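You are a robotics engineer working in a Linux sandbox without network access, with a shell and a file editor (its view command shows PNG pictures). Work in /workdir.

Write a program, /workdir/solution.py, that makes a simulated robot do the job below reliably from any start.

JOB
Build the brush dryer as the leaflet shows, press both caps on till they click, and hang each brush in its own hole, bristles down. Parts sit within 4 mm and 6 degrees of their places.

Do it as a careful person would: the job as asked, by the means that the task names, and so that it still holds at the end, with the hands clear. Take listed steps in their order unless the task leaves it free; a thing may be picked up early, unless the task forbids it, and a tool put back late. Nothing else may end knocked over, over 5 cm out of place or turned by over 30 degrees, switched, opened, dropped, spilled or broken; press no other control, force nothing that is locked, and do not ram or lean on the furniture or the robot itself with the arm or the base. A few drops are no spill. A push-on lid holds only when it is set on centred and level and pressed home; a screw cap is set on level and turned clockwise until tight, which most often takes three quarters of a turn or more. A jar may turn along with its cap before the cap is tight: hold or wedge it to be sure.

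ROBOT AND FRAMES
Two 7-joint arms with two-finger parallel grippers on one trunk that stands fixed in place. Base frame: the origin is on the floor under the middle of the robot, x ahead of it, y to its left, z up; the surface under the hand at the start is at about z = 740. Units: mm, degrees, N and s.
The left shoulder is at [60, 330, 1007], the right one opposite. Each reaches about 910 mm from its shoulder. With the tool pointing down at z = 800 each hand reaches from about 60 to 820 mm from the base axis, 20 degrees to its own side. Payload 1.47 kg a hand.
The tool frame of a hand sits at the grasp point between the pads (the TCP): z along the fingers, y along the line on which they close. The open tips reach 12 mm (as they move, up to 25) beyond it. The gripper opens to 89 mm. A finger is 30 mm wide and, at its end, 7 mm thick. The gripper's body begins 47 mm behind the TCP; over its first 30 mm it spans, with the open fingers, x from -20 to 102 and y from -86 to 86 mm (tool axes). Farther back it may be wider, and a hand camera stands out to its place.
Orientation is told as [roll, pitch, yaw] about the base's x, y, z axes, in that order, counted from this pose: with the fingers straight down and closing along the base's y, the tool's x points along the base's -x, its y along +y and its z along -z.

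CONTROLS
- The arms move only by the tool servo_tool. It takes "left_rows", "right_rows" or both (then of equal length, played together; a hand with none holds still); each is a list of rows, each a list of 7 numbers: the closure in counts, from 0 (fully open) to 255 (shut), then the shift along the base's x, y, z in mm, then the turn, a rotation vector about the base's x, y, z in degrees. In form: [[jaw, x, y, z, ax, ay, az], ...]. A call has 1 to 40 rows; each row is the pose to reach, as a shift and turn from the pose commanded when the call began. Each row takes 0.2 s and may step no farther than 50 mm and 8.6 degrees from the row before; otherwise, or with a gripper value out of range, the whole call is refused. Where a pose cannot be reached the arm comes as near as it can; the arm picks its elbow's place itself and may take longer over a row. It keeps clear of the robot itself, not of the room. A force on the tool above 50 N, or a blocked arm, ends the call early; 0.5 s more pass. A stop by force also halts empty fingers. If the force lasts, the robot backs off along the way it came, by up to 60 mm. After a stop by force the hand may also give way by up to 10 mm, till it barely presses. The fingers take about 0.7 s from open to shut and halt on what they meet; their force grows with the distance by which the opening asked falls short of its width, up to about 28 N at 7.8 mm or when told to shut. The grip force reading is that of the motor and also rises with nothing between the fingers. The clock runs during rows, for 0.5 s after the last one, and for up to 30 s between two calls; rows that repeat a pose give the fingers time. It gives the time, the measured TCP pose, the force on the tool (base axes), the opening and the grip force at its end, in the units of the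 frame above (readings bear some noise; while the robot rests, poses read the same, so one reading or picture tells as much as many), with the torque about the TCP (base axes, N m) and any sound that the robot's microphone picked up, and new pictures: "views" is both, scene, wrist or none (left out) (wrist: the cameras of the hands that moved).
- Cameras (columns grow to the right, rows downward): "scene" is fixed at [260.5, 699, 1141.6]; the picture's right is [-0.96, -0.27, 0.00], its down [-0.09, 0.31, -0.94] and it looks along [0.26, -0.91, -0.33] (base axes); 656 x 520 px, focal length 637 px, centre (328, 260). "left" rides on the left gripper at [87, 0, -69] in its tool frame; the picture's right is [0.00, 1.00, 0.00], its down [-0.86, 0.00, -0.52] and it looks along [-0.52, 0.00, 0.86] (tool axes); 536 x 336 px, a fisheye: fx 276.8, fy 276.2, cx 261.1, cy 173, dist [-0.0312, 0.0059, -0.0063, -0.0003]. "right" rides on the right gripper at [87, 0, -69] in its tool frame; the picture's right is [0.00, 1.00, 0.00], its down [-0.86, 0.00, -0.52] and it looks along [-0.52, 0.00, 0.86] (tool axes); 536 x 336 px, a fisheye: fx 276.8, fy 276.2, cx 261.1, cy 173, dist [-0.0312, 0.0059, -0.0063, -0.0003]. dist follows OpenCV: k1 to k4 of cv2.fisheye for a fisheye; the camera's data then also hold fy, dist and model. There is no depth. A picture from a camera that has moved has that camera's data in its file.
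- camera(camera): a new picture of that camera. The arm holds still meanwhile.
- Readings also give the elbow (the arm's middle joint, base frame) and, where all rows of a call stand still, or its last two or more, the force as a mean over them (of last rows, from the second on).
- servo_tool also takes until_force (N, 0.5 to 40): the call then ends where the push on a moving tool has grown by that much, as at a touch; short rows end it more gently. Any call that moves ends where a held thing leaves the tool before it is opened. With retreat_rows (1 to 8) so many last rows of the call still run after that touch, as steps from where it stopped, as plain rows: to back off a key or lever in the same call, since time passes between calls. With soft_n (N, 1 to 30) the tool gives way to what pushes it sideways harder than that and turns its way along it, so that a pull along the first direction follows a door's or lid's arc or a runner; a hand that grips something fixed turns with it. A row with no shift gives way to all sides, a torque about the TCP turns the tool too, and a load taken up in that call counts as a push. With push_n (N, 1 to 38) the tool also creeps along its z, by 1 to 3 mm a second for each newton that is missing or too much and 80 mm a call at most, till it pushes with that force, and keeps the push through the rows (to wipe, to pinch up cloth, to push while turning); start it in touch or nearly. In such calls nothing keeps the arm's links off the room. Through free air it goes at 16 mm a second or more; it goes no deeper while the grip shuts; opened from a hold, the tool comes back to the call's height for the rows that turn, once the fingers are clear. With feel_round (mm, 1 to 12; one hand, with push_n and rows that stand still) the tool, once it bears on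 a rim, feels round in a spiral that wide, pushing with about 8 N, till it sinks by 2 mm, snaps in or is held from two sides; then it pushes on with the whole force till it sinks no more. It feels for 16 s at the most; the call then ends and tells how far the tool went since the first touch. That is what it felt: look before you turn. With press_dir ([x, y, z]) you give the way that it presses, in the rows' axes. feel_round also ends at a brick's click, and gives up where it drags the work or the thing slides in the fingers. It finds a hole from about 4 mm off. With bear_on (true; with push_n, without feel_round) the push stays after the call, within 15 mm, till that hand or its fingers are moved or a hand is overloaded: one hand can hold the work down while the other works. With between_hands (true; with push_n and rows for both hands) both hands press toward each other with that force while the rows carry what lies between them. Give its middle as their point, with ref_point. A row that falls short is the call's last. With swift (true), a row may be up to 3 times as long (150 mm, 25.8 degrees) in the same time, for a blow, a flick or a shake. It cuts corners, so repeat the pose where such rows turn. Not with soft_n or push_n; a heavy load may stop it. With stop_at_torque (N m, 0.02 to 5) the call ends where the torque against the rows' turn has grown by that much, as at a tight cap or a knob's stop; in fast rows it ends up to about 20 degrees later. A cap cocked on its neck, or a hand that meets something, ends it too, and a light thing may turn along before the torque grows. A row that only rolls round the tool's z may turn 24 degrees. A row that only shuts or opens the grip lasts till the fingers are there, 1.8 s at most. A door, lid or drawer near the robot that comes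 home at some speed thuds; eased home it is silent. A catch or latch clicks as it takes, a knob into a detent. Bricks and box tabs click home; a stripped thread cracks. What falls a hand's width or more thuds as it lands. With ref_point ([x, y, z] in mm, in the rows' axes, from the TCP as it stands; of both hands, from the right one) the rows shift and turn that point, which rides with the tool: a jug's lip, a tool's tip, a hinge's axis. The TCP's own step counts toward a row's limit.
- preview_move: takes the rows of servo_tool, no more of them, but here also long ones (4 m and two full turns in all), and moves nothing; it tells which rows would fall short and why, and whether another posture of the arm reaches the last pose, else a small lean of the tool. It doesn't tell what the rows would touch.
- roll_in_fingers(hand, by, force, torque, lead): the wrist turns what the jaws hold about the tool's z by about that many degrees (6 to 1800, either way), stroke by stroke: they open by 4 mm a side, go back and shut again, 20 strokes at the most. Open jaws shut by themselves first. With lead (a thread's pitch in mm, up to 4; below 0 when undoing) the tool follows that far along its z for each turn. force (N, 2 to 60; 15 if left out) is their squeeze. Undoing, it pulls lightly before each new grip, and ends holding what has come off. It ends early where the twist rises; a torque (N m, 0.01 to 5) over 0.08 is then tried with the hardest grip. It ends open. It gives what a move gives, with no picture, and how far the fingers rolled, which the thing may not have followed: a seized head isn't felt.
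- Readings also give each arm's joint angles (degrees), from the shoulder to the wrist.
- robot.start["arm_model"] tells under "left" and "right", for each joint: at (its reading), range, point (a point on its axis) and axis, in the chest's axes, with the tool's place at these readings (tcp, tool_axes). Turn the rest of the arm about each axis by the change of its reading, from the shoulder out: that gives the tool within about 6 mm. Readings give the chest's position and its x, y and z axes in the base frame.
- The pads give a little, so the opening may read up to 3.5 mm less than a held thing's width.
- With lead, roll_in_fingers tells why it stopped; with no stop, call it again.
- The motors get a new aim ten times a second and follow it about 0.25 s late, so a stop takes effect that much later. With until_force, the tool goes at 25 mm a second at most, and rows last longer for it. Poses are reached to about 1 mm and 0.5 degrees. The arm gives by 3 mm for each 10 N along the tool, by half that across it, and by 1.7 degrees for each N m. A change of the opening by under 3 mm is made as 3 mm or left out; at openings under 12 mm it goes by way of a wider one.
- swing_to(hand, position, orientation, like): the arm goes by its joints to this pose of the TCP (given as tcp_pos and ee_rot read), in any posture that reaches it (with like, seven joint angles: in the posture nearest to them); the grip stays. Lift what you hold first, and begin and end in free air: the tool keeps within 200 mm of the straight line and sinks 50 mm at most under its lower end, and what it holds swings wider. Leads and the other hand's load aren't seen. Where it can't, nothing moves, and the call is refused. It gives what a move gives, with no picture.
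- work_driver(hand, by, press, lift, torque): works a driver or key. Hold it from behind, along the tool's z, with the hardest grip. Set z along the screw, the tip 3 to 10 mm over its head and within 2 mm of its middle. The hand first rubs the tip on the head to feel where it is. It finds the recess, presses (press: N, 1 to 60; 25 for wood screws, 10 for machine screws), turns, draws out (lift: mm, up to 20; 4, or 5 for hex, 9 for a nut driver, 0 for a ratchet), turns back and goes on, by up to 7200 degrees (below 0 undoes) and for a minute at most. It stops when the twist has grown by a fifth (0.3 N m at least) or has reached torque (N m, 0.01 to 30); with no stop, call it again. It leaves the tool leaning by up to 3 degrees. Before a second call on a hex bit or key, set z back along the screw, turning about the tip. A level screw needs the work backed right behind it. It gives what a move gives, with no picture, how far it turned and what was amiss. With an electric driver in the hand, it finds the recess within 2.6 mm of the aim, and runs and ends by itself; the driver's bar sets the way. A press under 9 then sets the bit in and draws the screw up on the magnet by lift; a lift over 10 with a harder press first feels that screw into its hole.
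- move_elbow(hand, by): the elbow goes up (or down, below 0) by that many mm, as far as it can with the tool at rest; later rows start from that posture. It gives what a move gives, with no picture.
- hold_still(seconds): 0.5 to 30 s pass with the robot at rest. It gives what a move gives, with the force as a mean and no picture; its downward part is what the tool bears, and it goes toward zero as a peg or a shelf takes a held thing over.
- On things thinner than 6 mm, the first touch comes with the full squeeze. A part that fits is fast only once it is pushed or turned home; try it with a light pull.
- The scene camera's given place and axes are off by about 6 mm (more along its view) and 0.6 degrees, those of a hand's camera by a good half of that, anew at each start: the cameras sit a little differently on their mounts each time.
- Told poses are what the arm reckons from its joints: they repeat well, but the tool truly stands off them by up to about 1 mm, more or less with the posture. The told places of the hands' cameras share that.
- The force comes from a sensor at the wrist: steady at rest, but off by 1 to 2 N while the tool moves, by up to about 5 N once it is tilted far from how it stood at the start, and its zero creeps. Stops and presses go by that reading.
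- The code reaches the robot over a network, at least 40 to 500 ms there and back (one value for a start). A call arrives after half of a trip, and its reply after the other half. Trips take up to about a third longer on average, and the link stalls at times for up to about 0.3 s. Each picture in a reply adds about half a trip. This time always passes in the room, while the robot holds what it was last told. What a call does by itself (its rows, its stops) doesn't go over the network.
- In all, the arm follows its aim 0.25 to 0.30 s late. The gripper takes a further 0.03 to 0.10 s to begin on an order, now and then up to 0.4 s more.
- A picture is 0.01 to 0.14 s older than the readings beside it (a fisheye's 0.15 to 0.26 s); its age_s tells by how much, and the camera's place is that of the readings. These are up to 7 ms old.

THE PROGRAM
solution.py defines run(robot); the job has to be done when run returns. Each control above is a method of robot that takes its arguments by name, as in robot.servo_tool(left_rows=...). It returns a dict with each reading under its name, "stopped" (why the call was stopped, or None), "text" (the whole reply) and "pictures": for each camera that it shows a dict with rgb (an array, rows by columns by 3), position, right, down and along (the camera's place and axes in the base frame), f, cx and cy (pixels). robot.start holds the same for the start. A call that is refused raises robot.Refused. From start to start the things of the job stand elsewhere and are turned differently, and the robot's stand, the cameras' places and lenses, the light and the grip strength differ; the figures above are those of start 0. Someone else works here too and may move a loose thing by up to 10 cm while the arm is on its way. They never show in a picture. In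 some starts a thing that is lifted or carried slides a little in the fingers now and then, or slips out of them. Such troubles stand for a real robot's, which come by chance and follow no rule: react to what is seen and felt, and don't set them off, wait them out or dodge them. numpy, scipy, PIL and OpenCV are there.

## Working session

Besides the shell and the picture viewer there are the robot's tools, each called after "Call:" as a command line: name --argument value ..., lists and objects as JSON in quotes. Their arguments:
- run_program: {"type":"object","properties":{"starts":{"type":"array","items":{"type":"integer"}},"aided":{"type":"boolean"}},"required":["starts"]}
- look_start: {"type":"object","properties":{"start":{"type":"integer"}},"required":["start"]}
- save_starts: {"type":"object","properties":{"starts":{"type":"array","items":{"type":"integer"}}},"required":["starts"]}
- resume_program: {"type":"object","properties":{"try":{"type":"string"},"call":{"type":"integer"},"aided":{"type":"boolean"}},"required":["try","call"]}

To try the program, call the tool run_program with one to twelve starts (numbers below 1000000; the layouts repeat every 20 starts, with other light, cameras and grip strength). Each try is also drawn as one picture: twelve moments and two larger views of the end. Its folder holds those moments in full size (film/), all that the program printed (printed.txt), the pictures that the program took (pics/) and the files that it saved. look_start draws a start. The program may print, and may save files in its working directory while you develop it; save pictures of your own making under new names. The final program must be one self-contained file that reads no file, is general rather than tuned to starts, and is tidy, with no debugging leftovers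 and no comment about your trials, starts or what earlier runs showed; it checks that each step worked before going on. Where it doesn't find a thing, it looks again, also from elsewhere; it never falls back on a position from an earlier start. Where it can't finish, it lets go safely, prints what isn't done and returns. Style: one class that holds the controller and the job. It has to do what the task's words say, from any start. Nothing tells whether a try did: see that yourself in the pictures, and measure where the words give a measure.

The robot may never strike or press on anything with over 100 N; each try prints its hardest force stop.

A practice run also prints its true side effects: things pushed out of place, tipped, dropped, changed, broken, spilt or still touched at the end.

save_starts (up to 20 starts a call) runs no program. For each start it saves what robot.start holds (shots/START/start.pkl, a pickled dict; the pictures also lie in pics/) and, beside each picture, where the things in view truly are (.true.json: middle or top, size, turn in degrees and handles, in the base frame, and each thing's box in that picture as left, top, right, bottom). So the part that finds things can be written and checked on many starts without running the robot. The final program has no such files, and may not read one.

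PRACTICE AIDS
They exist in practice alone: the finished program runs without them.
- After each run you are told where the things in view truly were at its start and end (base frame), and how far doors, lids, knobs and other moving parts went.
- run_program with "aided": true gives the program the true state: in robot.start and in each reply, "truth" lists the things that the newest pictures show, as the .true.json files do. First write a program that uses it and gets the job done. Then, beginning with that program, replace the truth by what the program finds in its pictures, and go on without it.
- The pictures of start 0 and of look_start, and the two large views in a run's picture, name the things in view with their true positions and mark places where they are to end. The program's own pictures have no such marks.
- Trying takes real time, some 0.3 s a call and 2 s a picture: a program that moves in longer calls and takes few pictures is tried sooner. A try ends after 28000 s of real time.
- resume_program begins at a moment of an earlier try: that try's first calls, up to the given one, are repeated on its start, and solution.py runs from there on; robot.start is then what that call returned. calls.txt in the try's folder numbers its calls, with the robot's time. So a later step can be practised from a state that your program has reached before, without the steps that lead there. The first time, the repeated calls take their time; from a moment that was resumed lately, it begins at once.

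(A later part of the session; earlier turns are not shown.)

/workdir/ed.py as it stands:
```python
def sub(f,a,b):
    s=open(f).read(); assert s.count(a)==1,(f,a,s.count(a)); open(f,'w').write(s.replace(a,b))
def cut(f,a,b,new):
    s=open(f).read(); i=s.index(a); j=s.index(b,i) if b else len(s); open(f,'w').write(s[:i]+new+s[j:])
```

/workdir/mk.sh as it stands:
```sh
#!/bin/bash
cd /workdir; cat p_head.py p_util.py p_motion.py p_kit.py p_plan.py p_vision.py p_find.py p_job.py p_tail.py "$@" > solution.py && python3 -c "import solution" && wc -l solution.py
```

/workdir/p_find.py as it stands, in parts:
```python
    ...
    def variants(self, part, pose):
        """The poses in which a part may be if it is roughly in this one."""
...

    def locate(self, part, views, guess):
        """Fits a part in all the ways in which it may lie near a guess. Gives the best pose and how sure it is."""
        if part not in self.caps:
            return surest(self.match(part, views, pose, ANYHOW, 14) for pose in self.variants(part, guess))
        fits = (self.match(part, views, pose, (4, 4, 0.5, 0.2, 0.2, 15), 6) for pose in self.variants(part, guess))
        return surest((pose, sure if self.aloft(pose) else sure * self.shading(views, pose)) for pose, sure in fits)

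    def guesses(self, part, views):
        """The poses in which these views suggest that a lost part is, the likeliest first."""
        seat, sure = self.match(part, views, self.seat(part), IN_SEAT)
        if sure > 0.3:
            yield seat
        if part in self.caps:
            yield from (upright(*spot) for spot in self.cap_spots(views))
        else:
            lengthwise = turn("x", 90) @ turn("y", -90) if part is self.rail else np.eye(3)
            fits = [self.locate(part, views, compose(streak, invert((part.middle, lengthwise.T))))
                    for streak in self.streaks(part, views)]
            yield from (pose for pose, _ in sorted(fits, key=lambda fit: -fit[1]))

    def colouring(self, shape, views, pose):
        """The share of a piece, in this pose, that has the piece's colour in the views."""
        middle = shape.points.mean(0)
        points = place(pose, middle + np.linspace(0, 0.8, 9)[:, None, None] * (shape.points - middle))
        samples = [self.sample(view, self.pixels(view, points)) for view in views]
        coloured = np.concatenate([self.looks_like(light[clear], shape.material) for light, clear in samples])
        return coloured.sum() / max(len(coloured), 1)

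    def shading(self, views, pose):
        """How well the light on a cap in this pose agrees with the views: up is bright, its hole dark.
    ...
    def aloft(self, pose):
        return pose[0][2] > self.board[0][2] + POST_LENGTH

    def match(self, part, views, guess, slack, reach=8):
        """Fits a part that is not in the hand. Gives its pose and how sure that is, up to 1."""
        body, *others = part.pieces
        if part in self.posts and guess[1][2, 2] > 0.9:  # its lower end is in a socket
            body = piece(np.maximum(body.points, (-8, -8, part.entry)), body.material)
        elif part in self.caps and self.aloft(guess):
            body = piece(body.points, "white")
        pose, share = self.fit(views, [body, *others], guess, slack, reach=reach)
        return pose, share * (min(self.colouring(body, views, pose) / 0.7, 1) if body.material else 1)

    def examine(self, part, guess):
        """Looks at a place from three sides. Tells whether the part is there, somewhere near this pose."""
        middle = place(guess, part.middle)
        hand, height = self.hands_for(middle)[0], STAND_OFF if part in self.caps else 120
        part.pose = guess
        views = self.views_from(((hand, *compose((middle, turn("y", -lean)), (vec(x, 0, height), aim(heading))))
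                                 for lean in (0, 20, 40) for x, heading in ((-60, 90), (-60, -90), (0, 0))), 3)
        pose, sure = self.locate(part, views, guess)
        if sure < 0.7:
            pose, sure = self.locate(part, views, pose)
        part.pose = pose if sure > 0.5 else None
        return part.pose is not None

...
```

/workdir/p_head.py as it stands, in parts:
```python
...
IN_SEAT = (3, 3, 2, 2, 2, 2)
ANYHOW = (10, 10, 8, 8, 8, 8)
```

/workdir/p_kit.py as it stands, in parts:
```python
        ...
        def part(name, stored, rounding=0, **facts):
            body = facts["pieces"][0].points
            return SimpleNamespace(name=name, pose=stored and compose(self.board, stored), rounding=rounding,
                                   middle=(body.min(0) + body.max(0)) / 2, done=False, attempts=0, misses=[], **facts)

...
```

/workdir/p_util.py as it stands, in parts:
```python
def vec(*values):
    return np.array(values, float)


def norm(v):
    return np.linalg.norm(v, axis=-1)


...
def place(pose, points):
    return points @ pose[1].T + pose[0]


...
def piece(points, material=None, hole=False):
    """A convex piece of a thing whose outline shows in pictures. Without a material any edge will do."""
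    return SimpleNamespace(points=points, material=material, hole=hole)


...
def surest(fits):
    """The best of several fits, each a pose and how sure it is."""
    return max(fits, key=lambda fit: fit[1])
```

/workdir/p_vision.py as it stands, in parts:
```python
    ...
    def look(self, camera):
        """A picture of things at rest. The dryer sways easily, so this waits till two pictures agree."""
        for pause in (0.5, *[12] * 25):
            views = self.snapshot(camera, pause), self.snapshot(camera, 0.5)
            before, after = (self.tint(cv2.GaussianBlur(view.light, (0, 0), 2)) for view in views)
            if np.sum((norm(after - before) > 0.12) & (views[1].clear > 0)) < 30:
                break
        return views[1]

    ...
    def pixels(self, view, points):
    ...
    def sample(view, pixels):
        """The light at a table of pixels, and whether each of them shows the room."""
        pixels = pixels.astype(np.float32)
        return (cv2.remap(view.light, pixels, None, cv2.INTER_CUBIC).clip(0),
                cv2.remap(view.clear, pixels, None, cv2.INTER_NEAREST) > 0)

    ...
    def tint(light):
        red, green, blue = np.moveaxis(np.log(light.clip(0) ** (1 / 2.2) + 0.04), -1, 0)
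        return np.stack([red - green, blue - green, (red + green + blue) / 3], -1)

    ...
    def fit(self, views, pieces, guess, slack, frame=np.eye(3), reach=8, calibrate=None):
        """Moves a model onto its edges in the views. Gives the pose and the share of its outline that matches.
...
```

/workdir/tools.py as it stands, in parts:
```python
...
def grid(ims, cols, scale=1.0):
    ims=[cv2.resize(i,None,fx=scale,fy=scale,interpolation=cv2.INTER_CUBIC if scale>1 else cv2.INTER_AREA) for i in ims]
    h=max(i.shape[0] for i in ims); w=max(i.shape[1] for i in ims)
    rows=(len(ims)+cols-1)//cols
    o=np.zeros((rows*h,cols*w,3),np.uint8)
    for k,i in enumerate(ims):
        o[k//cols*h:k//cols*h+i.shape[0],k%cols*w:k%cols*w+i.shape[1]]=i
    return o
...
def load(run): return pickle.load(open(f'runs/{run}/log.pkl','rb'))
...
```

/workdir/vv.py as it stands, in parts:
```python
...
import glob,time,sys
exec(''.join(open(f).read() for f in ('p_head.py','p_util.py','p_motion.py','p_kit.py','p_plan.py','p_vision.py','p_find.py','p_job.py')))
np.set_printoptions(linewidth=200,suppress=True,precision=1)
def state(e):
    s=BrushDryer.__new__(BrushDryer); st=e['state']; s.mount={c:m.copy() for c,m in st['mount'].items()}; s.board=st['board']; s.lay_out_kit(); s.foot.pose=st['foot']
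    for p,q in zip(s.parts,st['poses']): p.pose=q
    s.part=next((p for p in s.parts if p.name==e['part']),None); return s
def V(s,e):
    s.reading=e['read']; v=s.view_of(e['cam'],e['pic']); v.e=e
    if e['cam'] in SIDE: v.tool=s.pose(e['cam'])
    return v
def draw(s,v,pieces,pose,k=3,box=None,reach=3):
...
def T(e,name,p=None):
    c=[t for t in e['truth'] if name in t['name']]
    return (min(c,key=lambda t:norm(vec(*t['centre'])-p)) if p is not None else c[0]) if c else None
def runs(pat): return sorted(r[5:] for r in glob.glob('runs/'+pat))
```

```bash
cd /workdir && cat > z8.py <<'E'
from vv import *
import os,json
for run in runs('034_*'):
    L=load(run); out=[]; s=state(L[-1])
    F=sorted(glob.glob(f'runs/{run}/pics/*.png'),key=lambda x:int(os.path.basename(x).split('_')[0]))[3:]
    k=0; prev=None
    for a,b in zip(F[::2],F[1::2]):
        e=L[k]; B=cv2.imread(b)[:,:,::-1]
        vs=[]
        for im in (cv2.imread(a)[:,:,::-1],B):
            e2=dict(e); e2['pic']=dict(e['pic']); e2['pic']['rgb']=im.copy(); vs.append(V(s,e2))
        x,c=(s.tint(cv2.GaussianBlur(v.light,(0,0),2)) for v in vs); d=norm(x-c)*(vs[1].clear>0)
        out.append(((d>.12).sum(),np.percentile(d,99.97)))
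        if (B==e['pic']['rgb']).all(): k+=1
        else:
            ys,xs=np.nonzero(d>.12); pa,pb=(vec(*json.load(open(f[:-3]+'json'))['position']) for f in (a,b)); print('   ',e['tag'],len(ys),np.percentile(xs,(10,50,90)),np.percentile(ys,(10,50,90)),pa-pb)
    o=np.array(out); print(run,len(o),np.percentile(o[:,0],(50,90)),100*np.percentile(o[:,1],(50,90)))
E
python3 z8.py
```

```text
    take 58 [407. 409. 453.] [74. 85. 89.] [ 0.   0.  -0.1]
    take 56 [202.5 207.  226.5] [150. 152. 191.] [ 0.1  0.  -0.1]
    survey 46 [262. 264. 266.] [181. 184. 188.] [0. 0. 0.]
    survey 50 [262.  264.5 267. ] [182. 185. 189.] [0. 0. 0.]
    survey 38 [229. 231. 233.] [178.7 181.  184. ] [0. 0. 0.]
    survey 54 [228.  247.  261.5] [109. 113. 182.] [0. 0. 0.]
    examine 65 [226. 230. 234.] [208.  210.  212.6] [ 0.  -0.1  0. ]
034_start160 101 [ 0. 21.] [7.2 9.3]
    survey 43 [203. 206. 208.] [249.  251.  253.8] [0. 0. 0.]
034_start162 91 [0. 2.] [5.5 7.8]
    survey 33 [228. 230. 232.] [183. 185. 188.] [0.  0.  0.1]
    examine 30 [84.  86.  88.1] [272. 274. 276.] [0. 0. 0.]
034_start163 64 [0.  5.1] [4.5 7.3]
    survey 32 [249. 252. 255.] [193. 194. 196.] [-0.1  0.   0.1]
    take 53 [210.2 223.  228. ] [148. 149. 151.] [0. 0. 0.]
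034_start164 79 [0.  7.4] [4.  6.9]
    survey 48 [389. 391. 393.] [136.  139.5 143. ] [0. 0. 0.]
    take 44 [100.  104.5 108. ] [ 66.   95.5 100. ] [0. 0. 0.]
    survey 50 [265.9 268.  290. ] [160. 193. 197.] [0.  0.1 0. ]
034_start165 65 [ 0.  22.6] [6.1 8.2]
    survey 42 [256.  259.5 263. ] [251. 253. 255.] [ 0.   0.  -0.1]
    survey 31 [102. 104. 105.] [175. 177. 180.] [0. 0. 0.]
034_start167 64 [0.  9.4] [5.4 8.2]
    examine 159 [253.  266.  402.2] [ 81.8 128.  179. ] [0. 0. 0.]
    examine 42 [250.  254.  258.9] [126. 128. 129.] [0. 0. 0.]
    take 38 [183. 185. 188.] [168.  170.  172.3] [0. 0. 0.]
    survey 58 [100.  115.5 131. ] [125.  135.5 146. ] [0. 0. 0.]
034_start169 104 [ 0.  11.4] [4.6 7.2]
    survey 53 [253.  257.  277.8] [184. 186. 227.] [0.  0.1 0. ]
034_start178 78 [0.  1.2] [6.9 8.7]
```

```bash
cd /workdir && cat > z9.py <<'E'
from vv import *
for run in runs('03[023]_*')+runs('029_*'):
    if 'RATTLE' not in open(f'runs/{run}/full.txt').read(): continue
    L=load(run); s=state(L[-1]); out=[]
    for a,b in zip(L,L[1:]):
        if a['tag']==b['tag']=='confirm' and b['n']==a['n']+2 and b['read']['time']-a['read']['time']<5:
            vs=[V(s,a),V(s,b)]; x,c=(s.tint(cv2.GaussianBlur(v.light,(0,0),2)) for v in vs); d=norm(x-c)*(vs[1].clear>0)
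            out.append(int((d>.12).sum()))
    print(run,out)
E
python3 z9.py
```

```text
030_start65 [0, 0, 0, 0, 0, 0, 0, 0, 14884, 7668, 14090, 0]
030_start72 [0, 0, 0, 0, 0, 0, 0, 0, 14208, 0, 0, 0]
030_start74 [0, 0, 0, 0, 0, 0, 0, 0, 2229, 0, 0, 0]
033_start140 [0, 0, 0, 0, 0, 0, 0, 0, 7704, 0, 0, 0, 0, 0]
033_start141 [0, 0, 0, 0, 0, 0, 0, 0, 10199, 5250, 0, 0, 0, 0, 0]
033_start147 [0, 0, 0, 0, 0, 0, 0, 0, 7829, 0, 0, 0, 0, 0]
033_start151 [10, 0, 0, 0, 0, 0, 0, 0, 1906, 0, 0, 9356, 1122, 0, 0, 0]
033_start156 [0, 0, 0, 0, 0, 0, 0, 0, 0, 0, 7209, 12047, 11068, 13889, 8659, 11036, 0, 0]
```

```bash
cd /workdir && cat > e3.py <<'E'
from ed import *
sub('p_vision.py','(views[1].clear > 0)) < 30:','(views[1].clear > 0)) < 300:')
cut('p_find.py','    def match(','    def examine(','''    def match(self, part, views, guess, slack, reach=8):
        """Fits a part that is not in the hand. Gives its pose and how sure that is, up to 1."""
        pieces = body, *_ = part.pieces
        if part in self.posts and guess[1][2, 2] > 0.9:  # its lower end is in a socket
            pieces = [piece(np.maximum(body.points, (-8, -8, part.entry)), "wood"), pieces[1]]
        elif part in self.posts:  # the pin tells one end from the other
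            pieces = [body, piece(pieces[1].points, "wood")]
        elif part in self.caps and self.aloft(guess):
            pieces = [piece(body.points, "white")]
        pose, share = self.fit(views, pieces, guess, slack, reach=reach)
        coloured = [self.colouring(shape, views, pose) for shape in pieces if shape.material and not shape.hole]
        return pose, share * min([0.7, *coloured]) / 0.7

''')
E
python3 e3.py; cat > z10.py <<'E'
from vv import *
for run in runs('03[034]_*')+runs('029_*'):
    L=load(run); i=0
    while i<len(L)-2:
        G=L[i:i+3]
        if all(e['tag']=='examine' and 'post' in e['part'] for e in G):
            i+=3; s=state(G[0]); p=s.part; vs=[V(s,e) for e in G]
            if p.pose is None: continue
            t=T(G[0],'square post',place(p.pose,p.middle))
            if not t or t['tilt']<5: continue
            q,su=s.locate(p,vs,p.pose); q,su=s.locate(p,vs,q)
            F=[s.match(p,vs,g,ANYHOW,14) for g in s.variants(p,q)]; fl=max([f[1] for f in F if f[0][1][:,2]@q[1][:,2]<0]+[0])
            print(run,G[0]['n'],'tilt',t['tilt'],'sure %.2f flipped %.2f'%(su,fl),'err',round(norm(place(q,np.mean(p.block,1))-vec(*t['centre'])),1),flush=True)
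        else: i+=1
E
python3 z10.py
```

```text
034_start160 197 tilt 87 sure 0.27 flipped 0.01 err 6.4
034_start160 214 tilt 87 sure 0.47 flipped 0.29 err 25.7
034_start160 344 tilt 89 sure 0.44 flipped 0.36 err 25.6
034_start162 161 tilt 27 sure 0.80 flipped 0.00 err 0.9
034_start164 195 tilt 87 sure 0.58 flipped 0.39 err 24.7
034_start169 167 tilt 85 sure 0.46 flipped 0.05 err 22.0
029_start43 374 tilt 9 sure 0.72 flipped 0.00 err 1.1
029_start48 111 tilt 10 sure 0.78 flipped 0.00 err 1.3
029_start50 349 tilt 114 sure 0.49 flipped 0.01 err 20.0
029_start50 364 tilt 114 sure 0.47 flipped 0.08 err 19.8
029_start50 379 tilt 114 sure 0.47 flipped 0.09 err 22.1
029_start50 394 tilt 114 sure 0.45 flipped 0.09 err 1.9
029_start56 73 tilt 80 sure 0.32 flipped 0.00 err 26.2
029_start56 126 tilt 80 sure 0.42 flipped 0.05 err 23.9
```

```bash
cd /workdir && cat > z11.py <<'E'
from vv import *
ims=[]
for run,n in (('034_start160',344),('034_start169',167)):
    L=load(run); i=[e['n'] for e in L].index(n); G=L[i:i+3]; s=state(G[0]); p=s.part; vs=[V(s,e) for e in G]; q=L[i+3]['state']['poses'][s.parts.index(p)]
    ims+=[draw(s,v,p.pieces,q,3,(480,400)) for v in vs]
    for v in vs:
        pin=piece(p.pieces[1].points,'wood'); l,c=s.sample(v,s.pixels(v,place(q,vec(0,0,97)))[None,None]); print(s.tint(l),s.colouring(pin,[v],q))
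cv2.imwrite('v/a.png',grid(ims,3))
E
python3 z11.py
```

```text
[[[ 0.  -0.1 -0.1]]] 0.09393346379647749
[[[ 0.  -0.1 -0.3]]] 0.0
[[[ 0.  -0.  -0.2]]] 0.013888888888888888
[[[ 0.  -0.  -0.2]]] 0.012345679012345678
[[[ 0.  -0.  -0.3]]] 0.0
[[[ 0.1 -0.  -0.4]]] 0.024691358024691357
```

View /workdir/v/a.png

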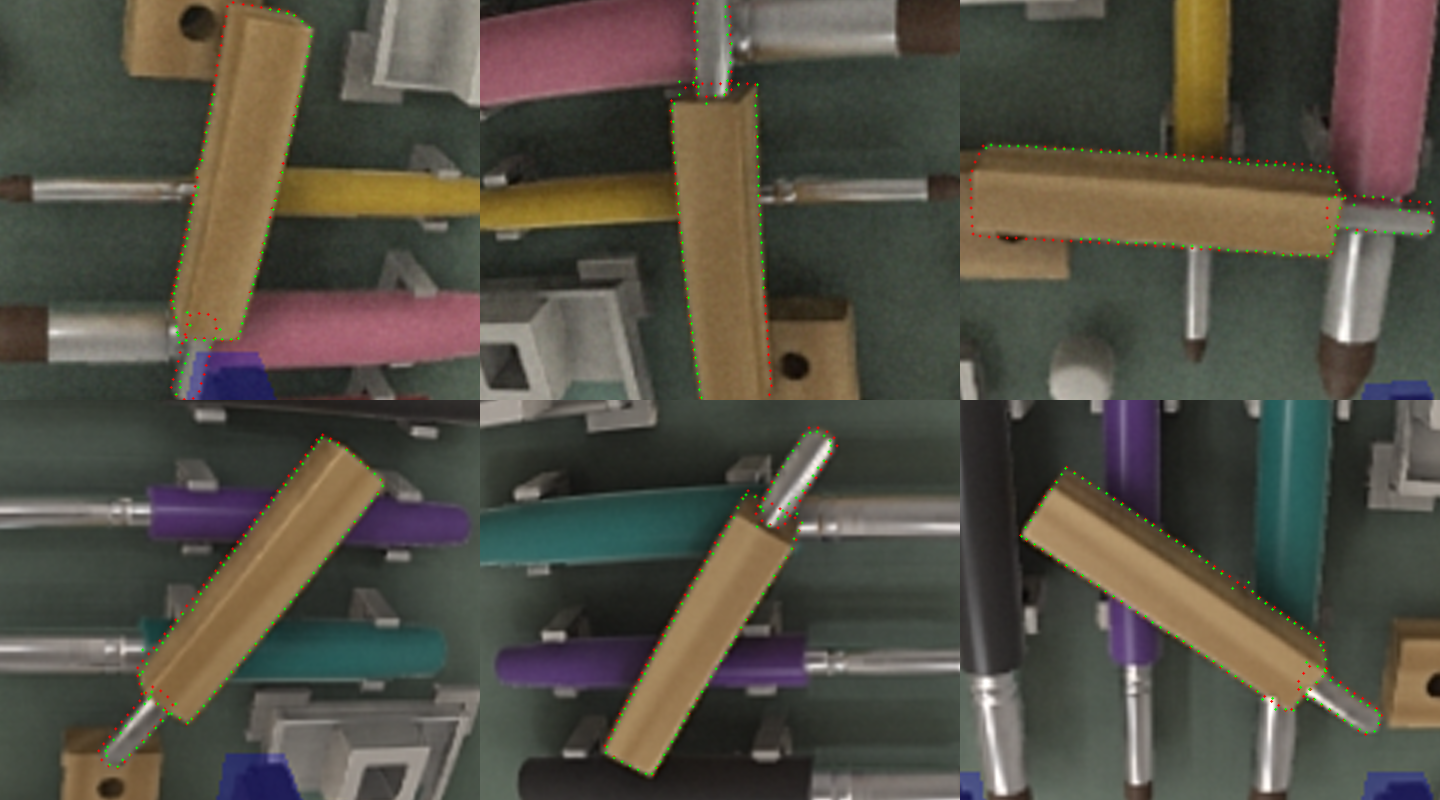

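```bash
cd /workdir && sed -i 's/pieces = \[body, piece(pieces\[1\].points, "wood")\]/pieces = [body, piece(pieces[1].points, PIN)]/' p_find.py && sed -i 's/^from vv import \*/import vv,sys; vv.PIN=None if sys.argv[1]=="N" else "white"\nfrom vv import */' z10.py && (python3 z10.py N > v/n.txt & python3 z10.py W > v/w.txt; wait); paste v/n.txt v/w.txt | awk '{print $1,$2,$4,"| none",$6,$8,$10,"| white",$16,$18,$20}'
```

```text
034_start160 197 87 | none 0.38 0.37 9.6 | white 0.02 0.00 20.7
034_start160 214 87 | none 0.68 0.67 25.0 | white 0.64 0.00 0.8
034_start160 344 89 | none 0.69 0.66 0.5 | white 0.65 0.00 0.5
034_start162 161 27 | none 0.85 0.00 0.9 | white 0.80 0.00 1.0
034_start164 195 87 | none 0.68 0.67 0.4 | white 0.65 0.00 0.5
034_start169 167 85 | none 0.87 0.82 1.6 | white 0.86 0.11 1.7
029_start43 374 9 | none 0.72 0.00 1.1 | white 0.72 0.00 1.1
029_start48 111 10 | none 0.78 0.00 1.3 | white 0.78 0.00 1.3
029_start50 349 114 | none 0.91 0.83 1.1 | white 0.81 0.81 25.0
029_start50 364 114 | none 0.91 0.85 0.8 | white 0.81 0.77 0.8
029_start50 379 114 | none 0.91 0.85 1.1 | white 0.82 0.82 25.1
029_start50 394 114 | none 0.89 0.87 1.2 | white 0.82 0.81 24.9
029_start56 73 80 | none 0.32 0.00 26.2 | white 0.32 0.00 26.2
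029_start56 126 80 | none 0.68 0.58 0.9 | white 0.66 0.58 0.9
```

```bash
cd /workdir && cat > e4.py <<'E'
from ed import *
cut('p_find.py','    def match(','    def examine(','''    def match(self, part, views, guess, slack, reach=8):
        """Fits a part that is not in the hand. Gives its pose and how sure that is, up to 1."""
        body, *others = part.pieces
        if part in self.posts and guess[1][2, 2] > 0.9:  # its lower end is in a socket
            body = piece(np.maximum(body.points, (-8, -8, part.entry)), body.material)
        elif part in self.caps and self.aloft(guess):
            body = piece(body.points, "white")
        pose, share = self.fit(views, [body, *others], guess, slack, reach=reach)
        return pose, share * (min(self.colouring(body, views, pose) / 0.7, 1) if body.material else 1)

''')
cut('p_find.py','    def locate(','    def guesses(','''    def locate(self, part, views, guess):
        """Fits a part in all the ways in which it may lie near a guess. Gives the best pose and how sure it is."""
        slack, reach = (ON_GROUND, 6) if part in self.caps else (ANYHOW, 14)
        fits = []
        for variant in self.variants(part, guess):
            pose, sure = self.match(part, views, variant, slack, reach)
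            if part in self.posts:  # the bright pin tells one end from the other
                sure *= 0.7 + 0.3 * self.colouring(piece(part.pieces[1].points, "white"), views, pose)
            elif part in self.caps and not self.aloft(pose):
                sure *= self.shading(views, pose)
            fits.append((pose, sure))
        return surest(fits)

''')
sub('p_head.py','ANYHOW = ','ON_GROUND = (4, 4, 0.5, 0.2, 0.2, 15)\nANYHOW = ')
E
python3 e4.py; python3 z10.py N
```

```text
034_start160 197 tilt 87 sure 0.37 flipped 0.37 err 9.6
034_start160 214 tilt 87 sure 0.67 flipped 0.69 err 0.8
034_start160 344 tilt 89 sure 0.68 flipped 0.66 err 0.5
034_start162 161 tilt 27 sure 0.85 flipped 0.00 err 0.9
034_start164 195 tilt 87 sure 0.68 flipped 0.66 err 0.4
034_start169 167 tilt 85 sure 0.86 flipped 0.82 err 1.6
029_start43 374 tilt 9 sure 0.69 flipped 0.00 err 1.1
029_start48 111 tilt 10 sure 0.75 flipped 0.00 err 1.2
029_start50 349 tilt 114 sure 0.88 flipped 0.83 err 1.1
029_start50 364 tilt 114 sure 0.88 flipped 0.85 err 0.8
029_start50 379 tilt 114 sure 0.88 flipped 0.85 err 1.1
029_start50 394 tilt 114 sure 0.87 flipped 0.87 err 1.2
029_start56 73 tilt 80 sure 0.22 flipped 0.00 err 26.2
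029_start56 126 tilt 80 sure 0.68 flipped 0.58 err 0.9
```

```bash
cd /workdir; grep -h "not where" runs/0{21,24,29,30,31,32,33,34}_*/printed.txt | sort | uniq -c; grep -l -i "someone\|moved by" runs/*/*.txt | head
```

```text
      8 left cap: it is not where it was
```

```bash
cd /workdir && ./mk.sh; awk 'length>120 {print FILENAME": "FNR": "length}' p_*.py; python3 -m pyflakes solution.py 2>&1 | head; python3 - <<'E'
import ast,re
src=open('/workdir/solution.py').read(); t=ast.parse(src)
names=[n.name for n in ast.walk(t) if isinstance(n,ast.FunctionDef)]+[x.id for n in t.body if isinstance(n,ast.Assign) for x in ast.walk(n.targets[0]) if isinstance(x,ast.Name)]
print([n for n in names if len(re.findall(r'\b'+n+r'\b',src))<2])
print([n.name for n in ast.walk(t) if isinstance(n,ast.FunctionDef) and not ast.get_docstring(n)])
E
cat dry.py | head -70
```

```text
1123 solution.py
p_find.py: 113: 122
p_find.py: 142: 123
p_job.py: 124: 125
p_job.py: 203: 122
p_kit.py: 24: 123
p_kit.py: 41: 131
p_kit.py: 51: 129
p_plan.py: 57: 124
p_plan.py: 91: 121
p_vision.py: 99: 121
python3.13: No module named pyflakes
['__init__']
['vec', 'norm', 'unit', 'turn_vector', 'wrap', 'compose', 'invert', 'place', 'backed', 'is_level', 'upright', 'lattice', 'moved', 'run', '__init__', 'call', 'pose', 'gap', 'shift', 'seat', 'rest', 'snapshot', 'eye', 'pixels', 'tint', 'survey', 'aloft', 'holds', 'held_pose', 'seen_in_seat', 'caps_done', 'attempt', 'build', 'run', 'part', 'posed', 'misses', 'patch', 'above']
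import pickle,sys,os,numpy as np
from tools import truth
src=open('solution.py').read(); exec(src)
class Fake:
    class Refused(Exception): pass
    def __init__(f,st):
        f.start=pickle.load(open(f'shots/{st}/start.pkl','rb')); f.T=truth(st); f.start['truth']=f.T
        f.k=BrushDryer.__new__(BrushDryer); f.k.robot=f
        f.q={h:vec(*f.start[h+'_joint angles']) for h in SIDE}; f.tr=[]; f.tag='start'; f.bad=[]
    def rep(f):
        r=dict(stopped=None,text='snap',time=0,truth=f.T,pictures={c:None for c in('left','right','scene')})
        for h in SIDE:
            p,A,P,D=f.k.forward(h,f.q[h]); r[h+'_tcp_pos']=p.tolist(); r[h+'_ee_rot']=roll_pitch_yaw(A); r[h+'_joint angles']=f.q[h].tolist(); r[h+'_finger_gap']=18
        return r
    def note(f,h,dq):
        p,A,P,D=f.k.forward(h,f.q[h]); f.tr.append((h,f.tag,f.q[h].copy(),P[3],p,A,dq))
    def servo_tool(f,left_rows=None,right_rows=None,**k):
        h='left' if left_rows else 'right'; p0,A0,_,_=f.k.forward(h,f.q[h]); lim=np.array(f.start['arm_model'][h]['range'])
        for row in left_rows or right_rows:
            p=p0+row[1:4]; w=vec(*row[4:]); A=turn(w,norm(w))@A0; q=f.q[h]; q0=q.copy()
            for _ in range(8):
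                r,ra,P,D=f.k.forward(h,q); e=np.r_[p-r,300*np.radians(turn_vector(A@ra.T))]
                if norm(e)<.02: break
                J=np.vstack([np.cross(D,r-P).T,300*D.T]); d=np.degrees(J.T@np.linalg.solve(J@J.T+10*np.eye(6),e)); q=np.clip(q+d*min(1,8/np.abs(d).max()),lim[:,0],lim[:,1])
            f.q[h]=q; f.note(h,np.abs(q-q0).max())
        return f.rep()
    def swing_to(f,hand,position,orientation,like):
        h=hand; q=vec(*like); p=vec(*position); A=Rotation.from_euler('xyz',orientation,degrees=True).as_matrix()@FINGERS_DOWN; lim=np.array(f.start['arm_model'][h]['range'])
        for _ in range(20):
            r,ra,P,D=f.k.forward(h,q); e=np.r_[p-r,300*np.radians(turn_vector(A@ra.T))]
            if norm(e)<.02: break
            J=np.vstack([np.cross(D,r-P).T,300*D.T]); d=np.degrees(J.T@np.linalg.solve(J@J.T+10*np.eye(6),e)); q=np.clip(q+d*min(1,8/np.abs(d).max()),lim[:,0],lim[:,1])
        q0=f.q[h]
        for t in np.linspace(0,1,6)[1:]: f.q[h]=q0+(q-q0)*t; f.note(h,0)
        return f.rep()
    def camera(f,camera): return f.rep()
    def hold_still(f,seconds): return f.rep()
class Dry(Exp):
    def say(s,*a):
        if 'TROUBLE' in str(a[0]) or 'Traceback' in str(a[0]): print('   ',s.robot.tag,*a)
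    def pic(s,h,tag=''): s.robot.tag=tag; return s.robot.rep()
    def cmp(s,*a): return vec(0,0,0)
    def check(s,*a): pass
    def go(s): s.job()
if __name__=='__main__':
  os.makedirs('/tmp/dry',exist_ok=True)
  for st in map(int,sys.argv[1:]):
    f=Fake(st); e=Dry(f); e.go(); tr=f.tr
    R=[t for t in tr if t[0]=='right']; a=min(R,key=lambda t:t[3][1]); b=min(tr,key=lambda t:t[3][0]); c=max(tr,key=lambda t:t[6])
    lim=np.array(f.start['arm_model']['left']['range']); mg=lambda t:np.minimum(t[2]-lim[:,0],lim[:,1]-t[2]); d=min(tr,key=lambda t:mg(t).min())
    print(st,e.middle,f'elbow y {a[3][1]-e.by:.0f} ({a[1]}) x {b[3][0]:.0f} ({b[1]}) dq {c[6]:.0f} ({c[1]}) margin {mg(d).min():.0f} j{mg(d).argmin()+1} ({d[1]})')
    HP=np.array([(x,y,z) for x in(-15,15) for y in(-25,25) for z in(25,0,-25)]+[(x,y,z) for x in(-38,0,38) for y in (-70,-35,0,35,70) for z in(-47,-77,-110)]+[(x,y,z) for x in(60,105) for y in(-20,20) for z in(-50,-90)]+[(x,y,z) for x in(-65,45) for y in(-45,0,45) for z in(-150,-200,-250)],float)
    BP=np.array([(x,0,16) for x in np.linspace(-112,55,8)])
    def clear(t):
        W=t[4]+(np.vstack([HP,BP]) if 'carry' in t[1] else HP)@t[5].T-[*e.middle,0]
        box=lambda lo,hi: norm(np.maximum(np.maximum(vec(*lo)-W,W-vec(*hi)),0)).min()
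        return min(box((40,-132,0),(70,132,870)),box((43,-20,0),(67,100,952)),box((-140,-280,0),(140,280,785)))
    g=min([t for t in tr if 'carry' in t[1]],key=clear); k=min([t for t in tr if 'back' in t[1]],key=clear); print(f'     clear {clear(g):.0f} ({g[1]}) {clear(k):.0f} ({k[1]})')
    pickle.dump((e.middle,tr),open(f'/tmp/dry/{st}.pkl','wb'))
```

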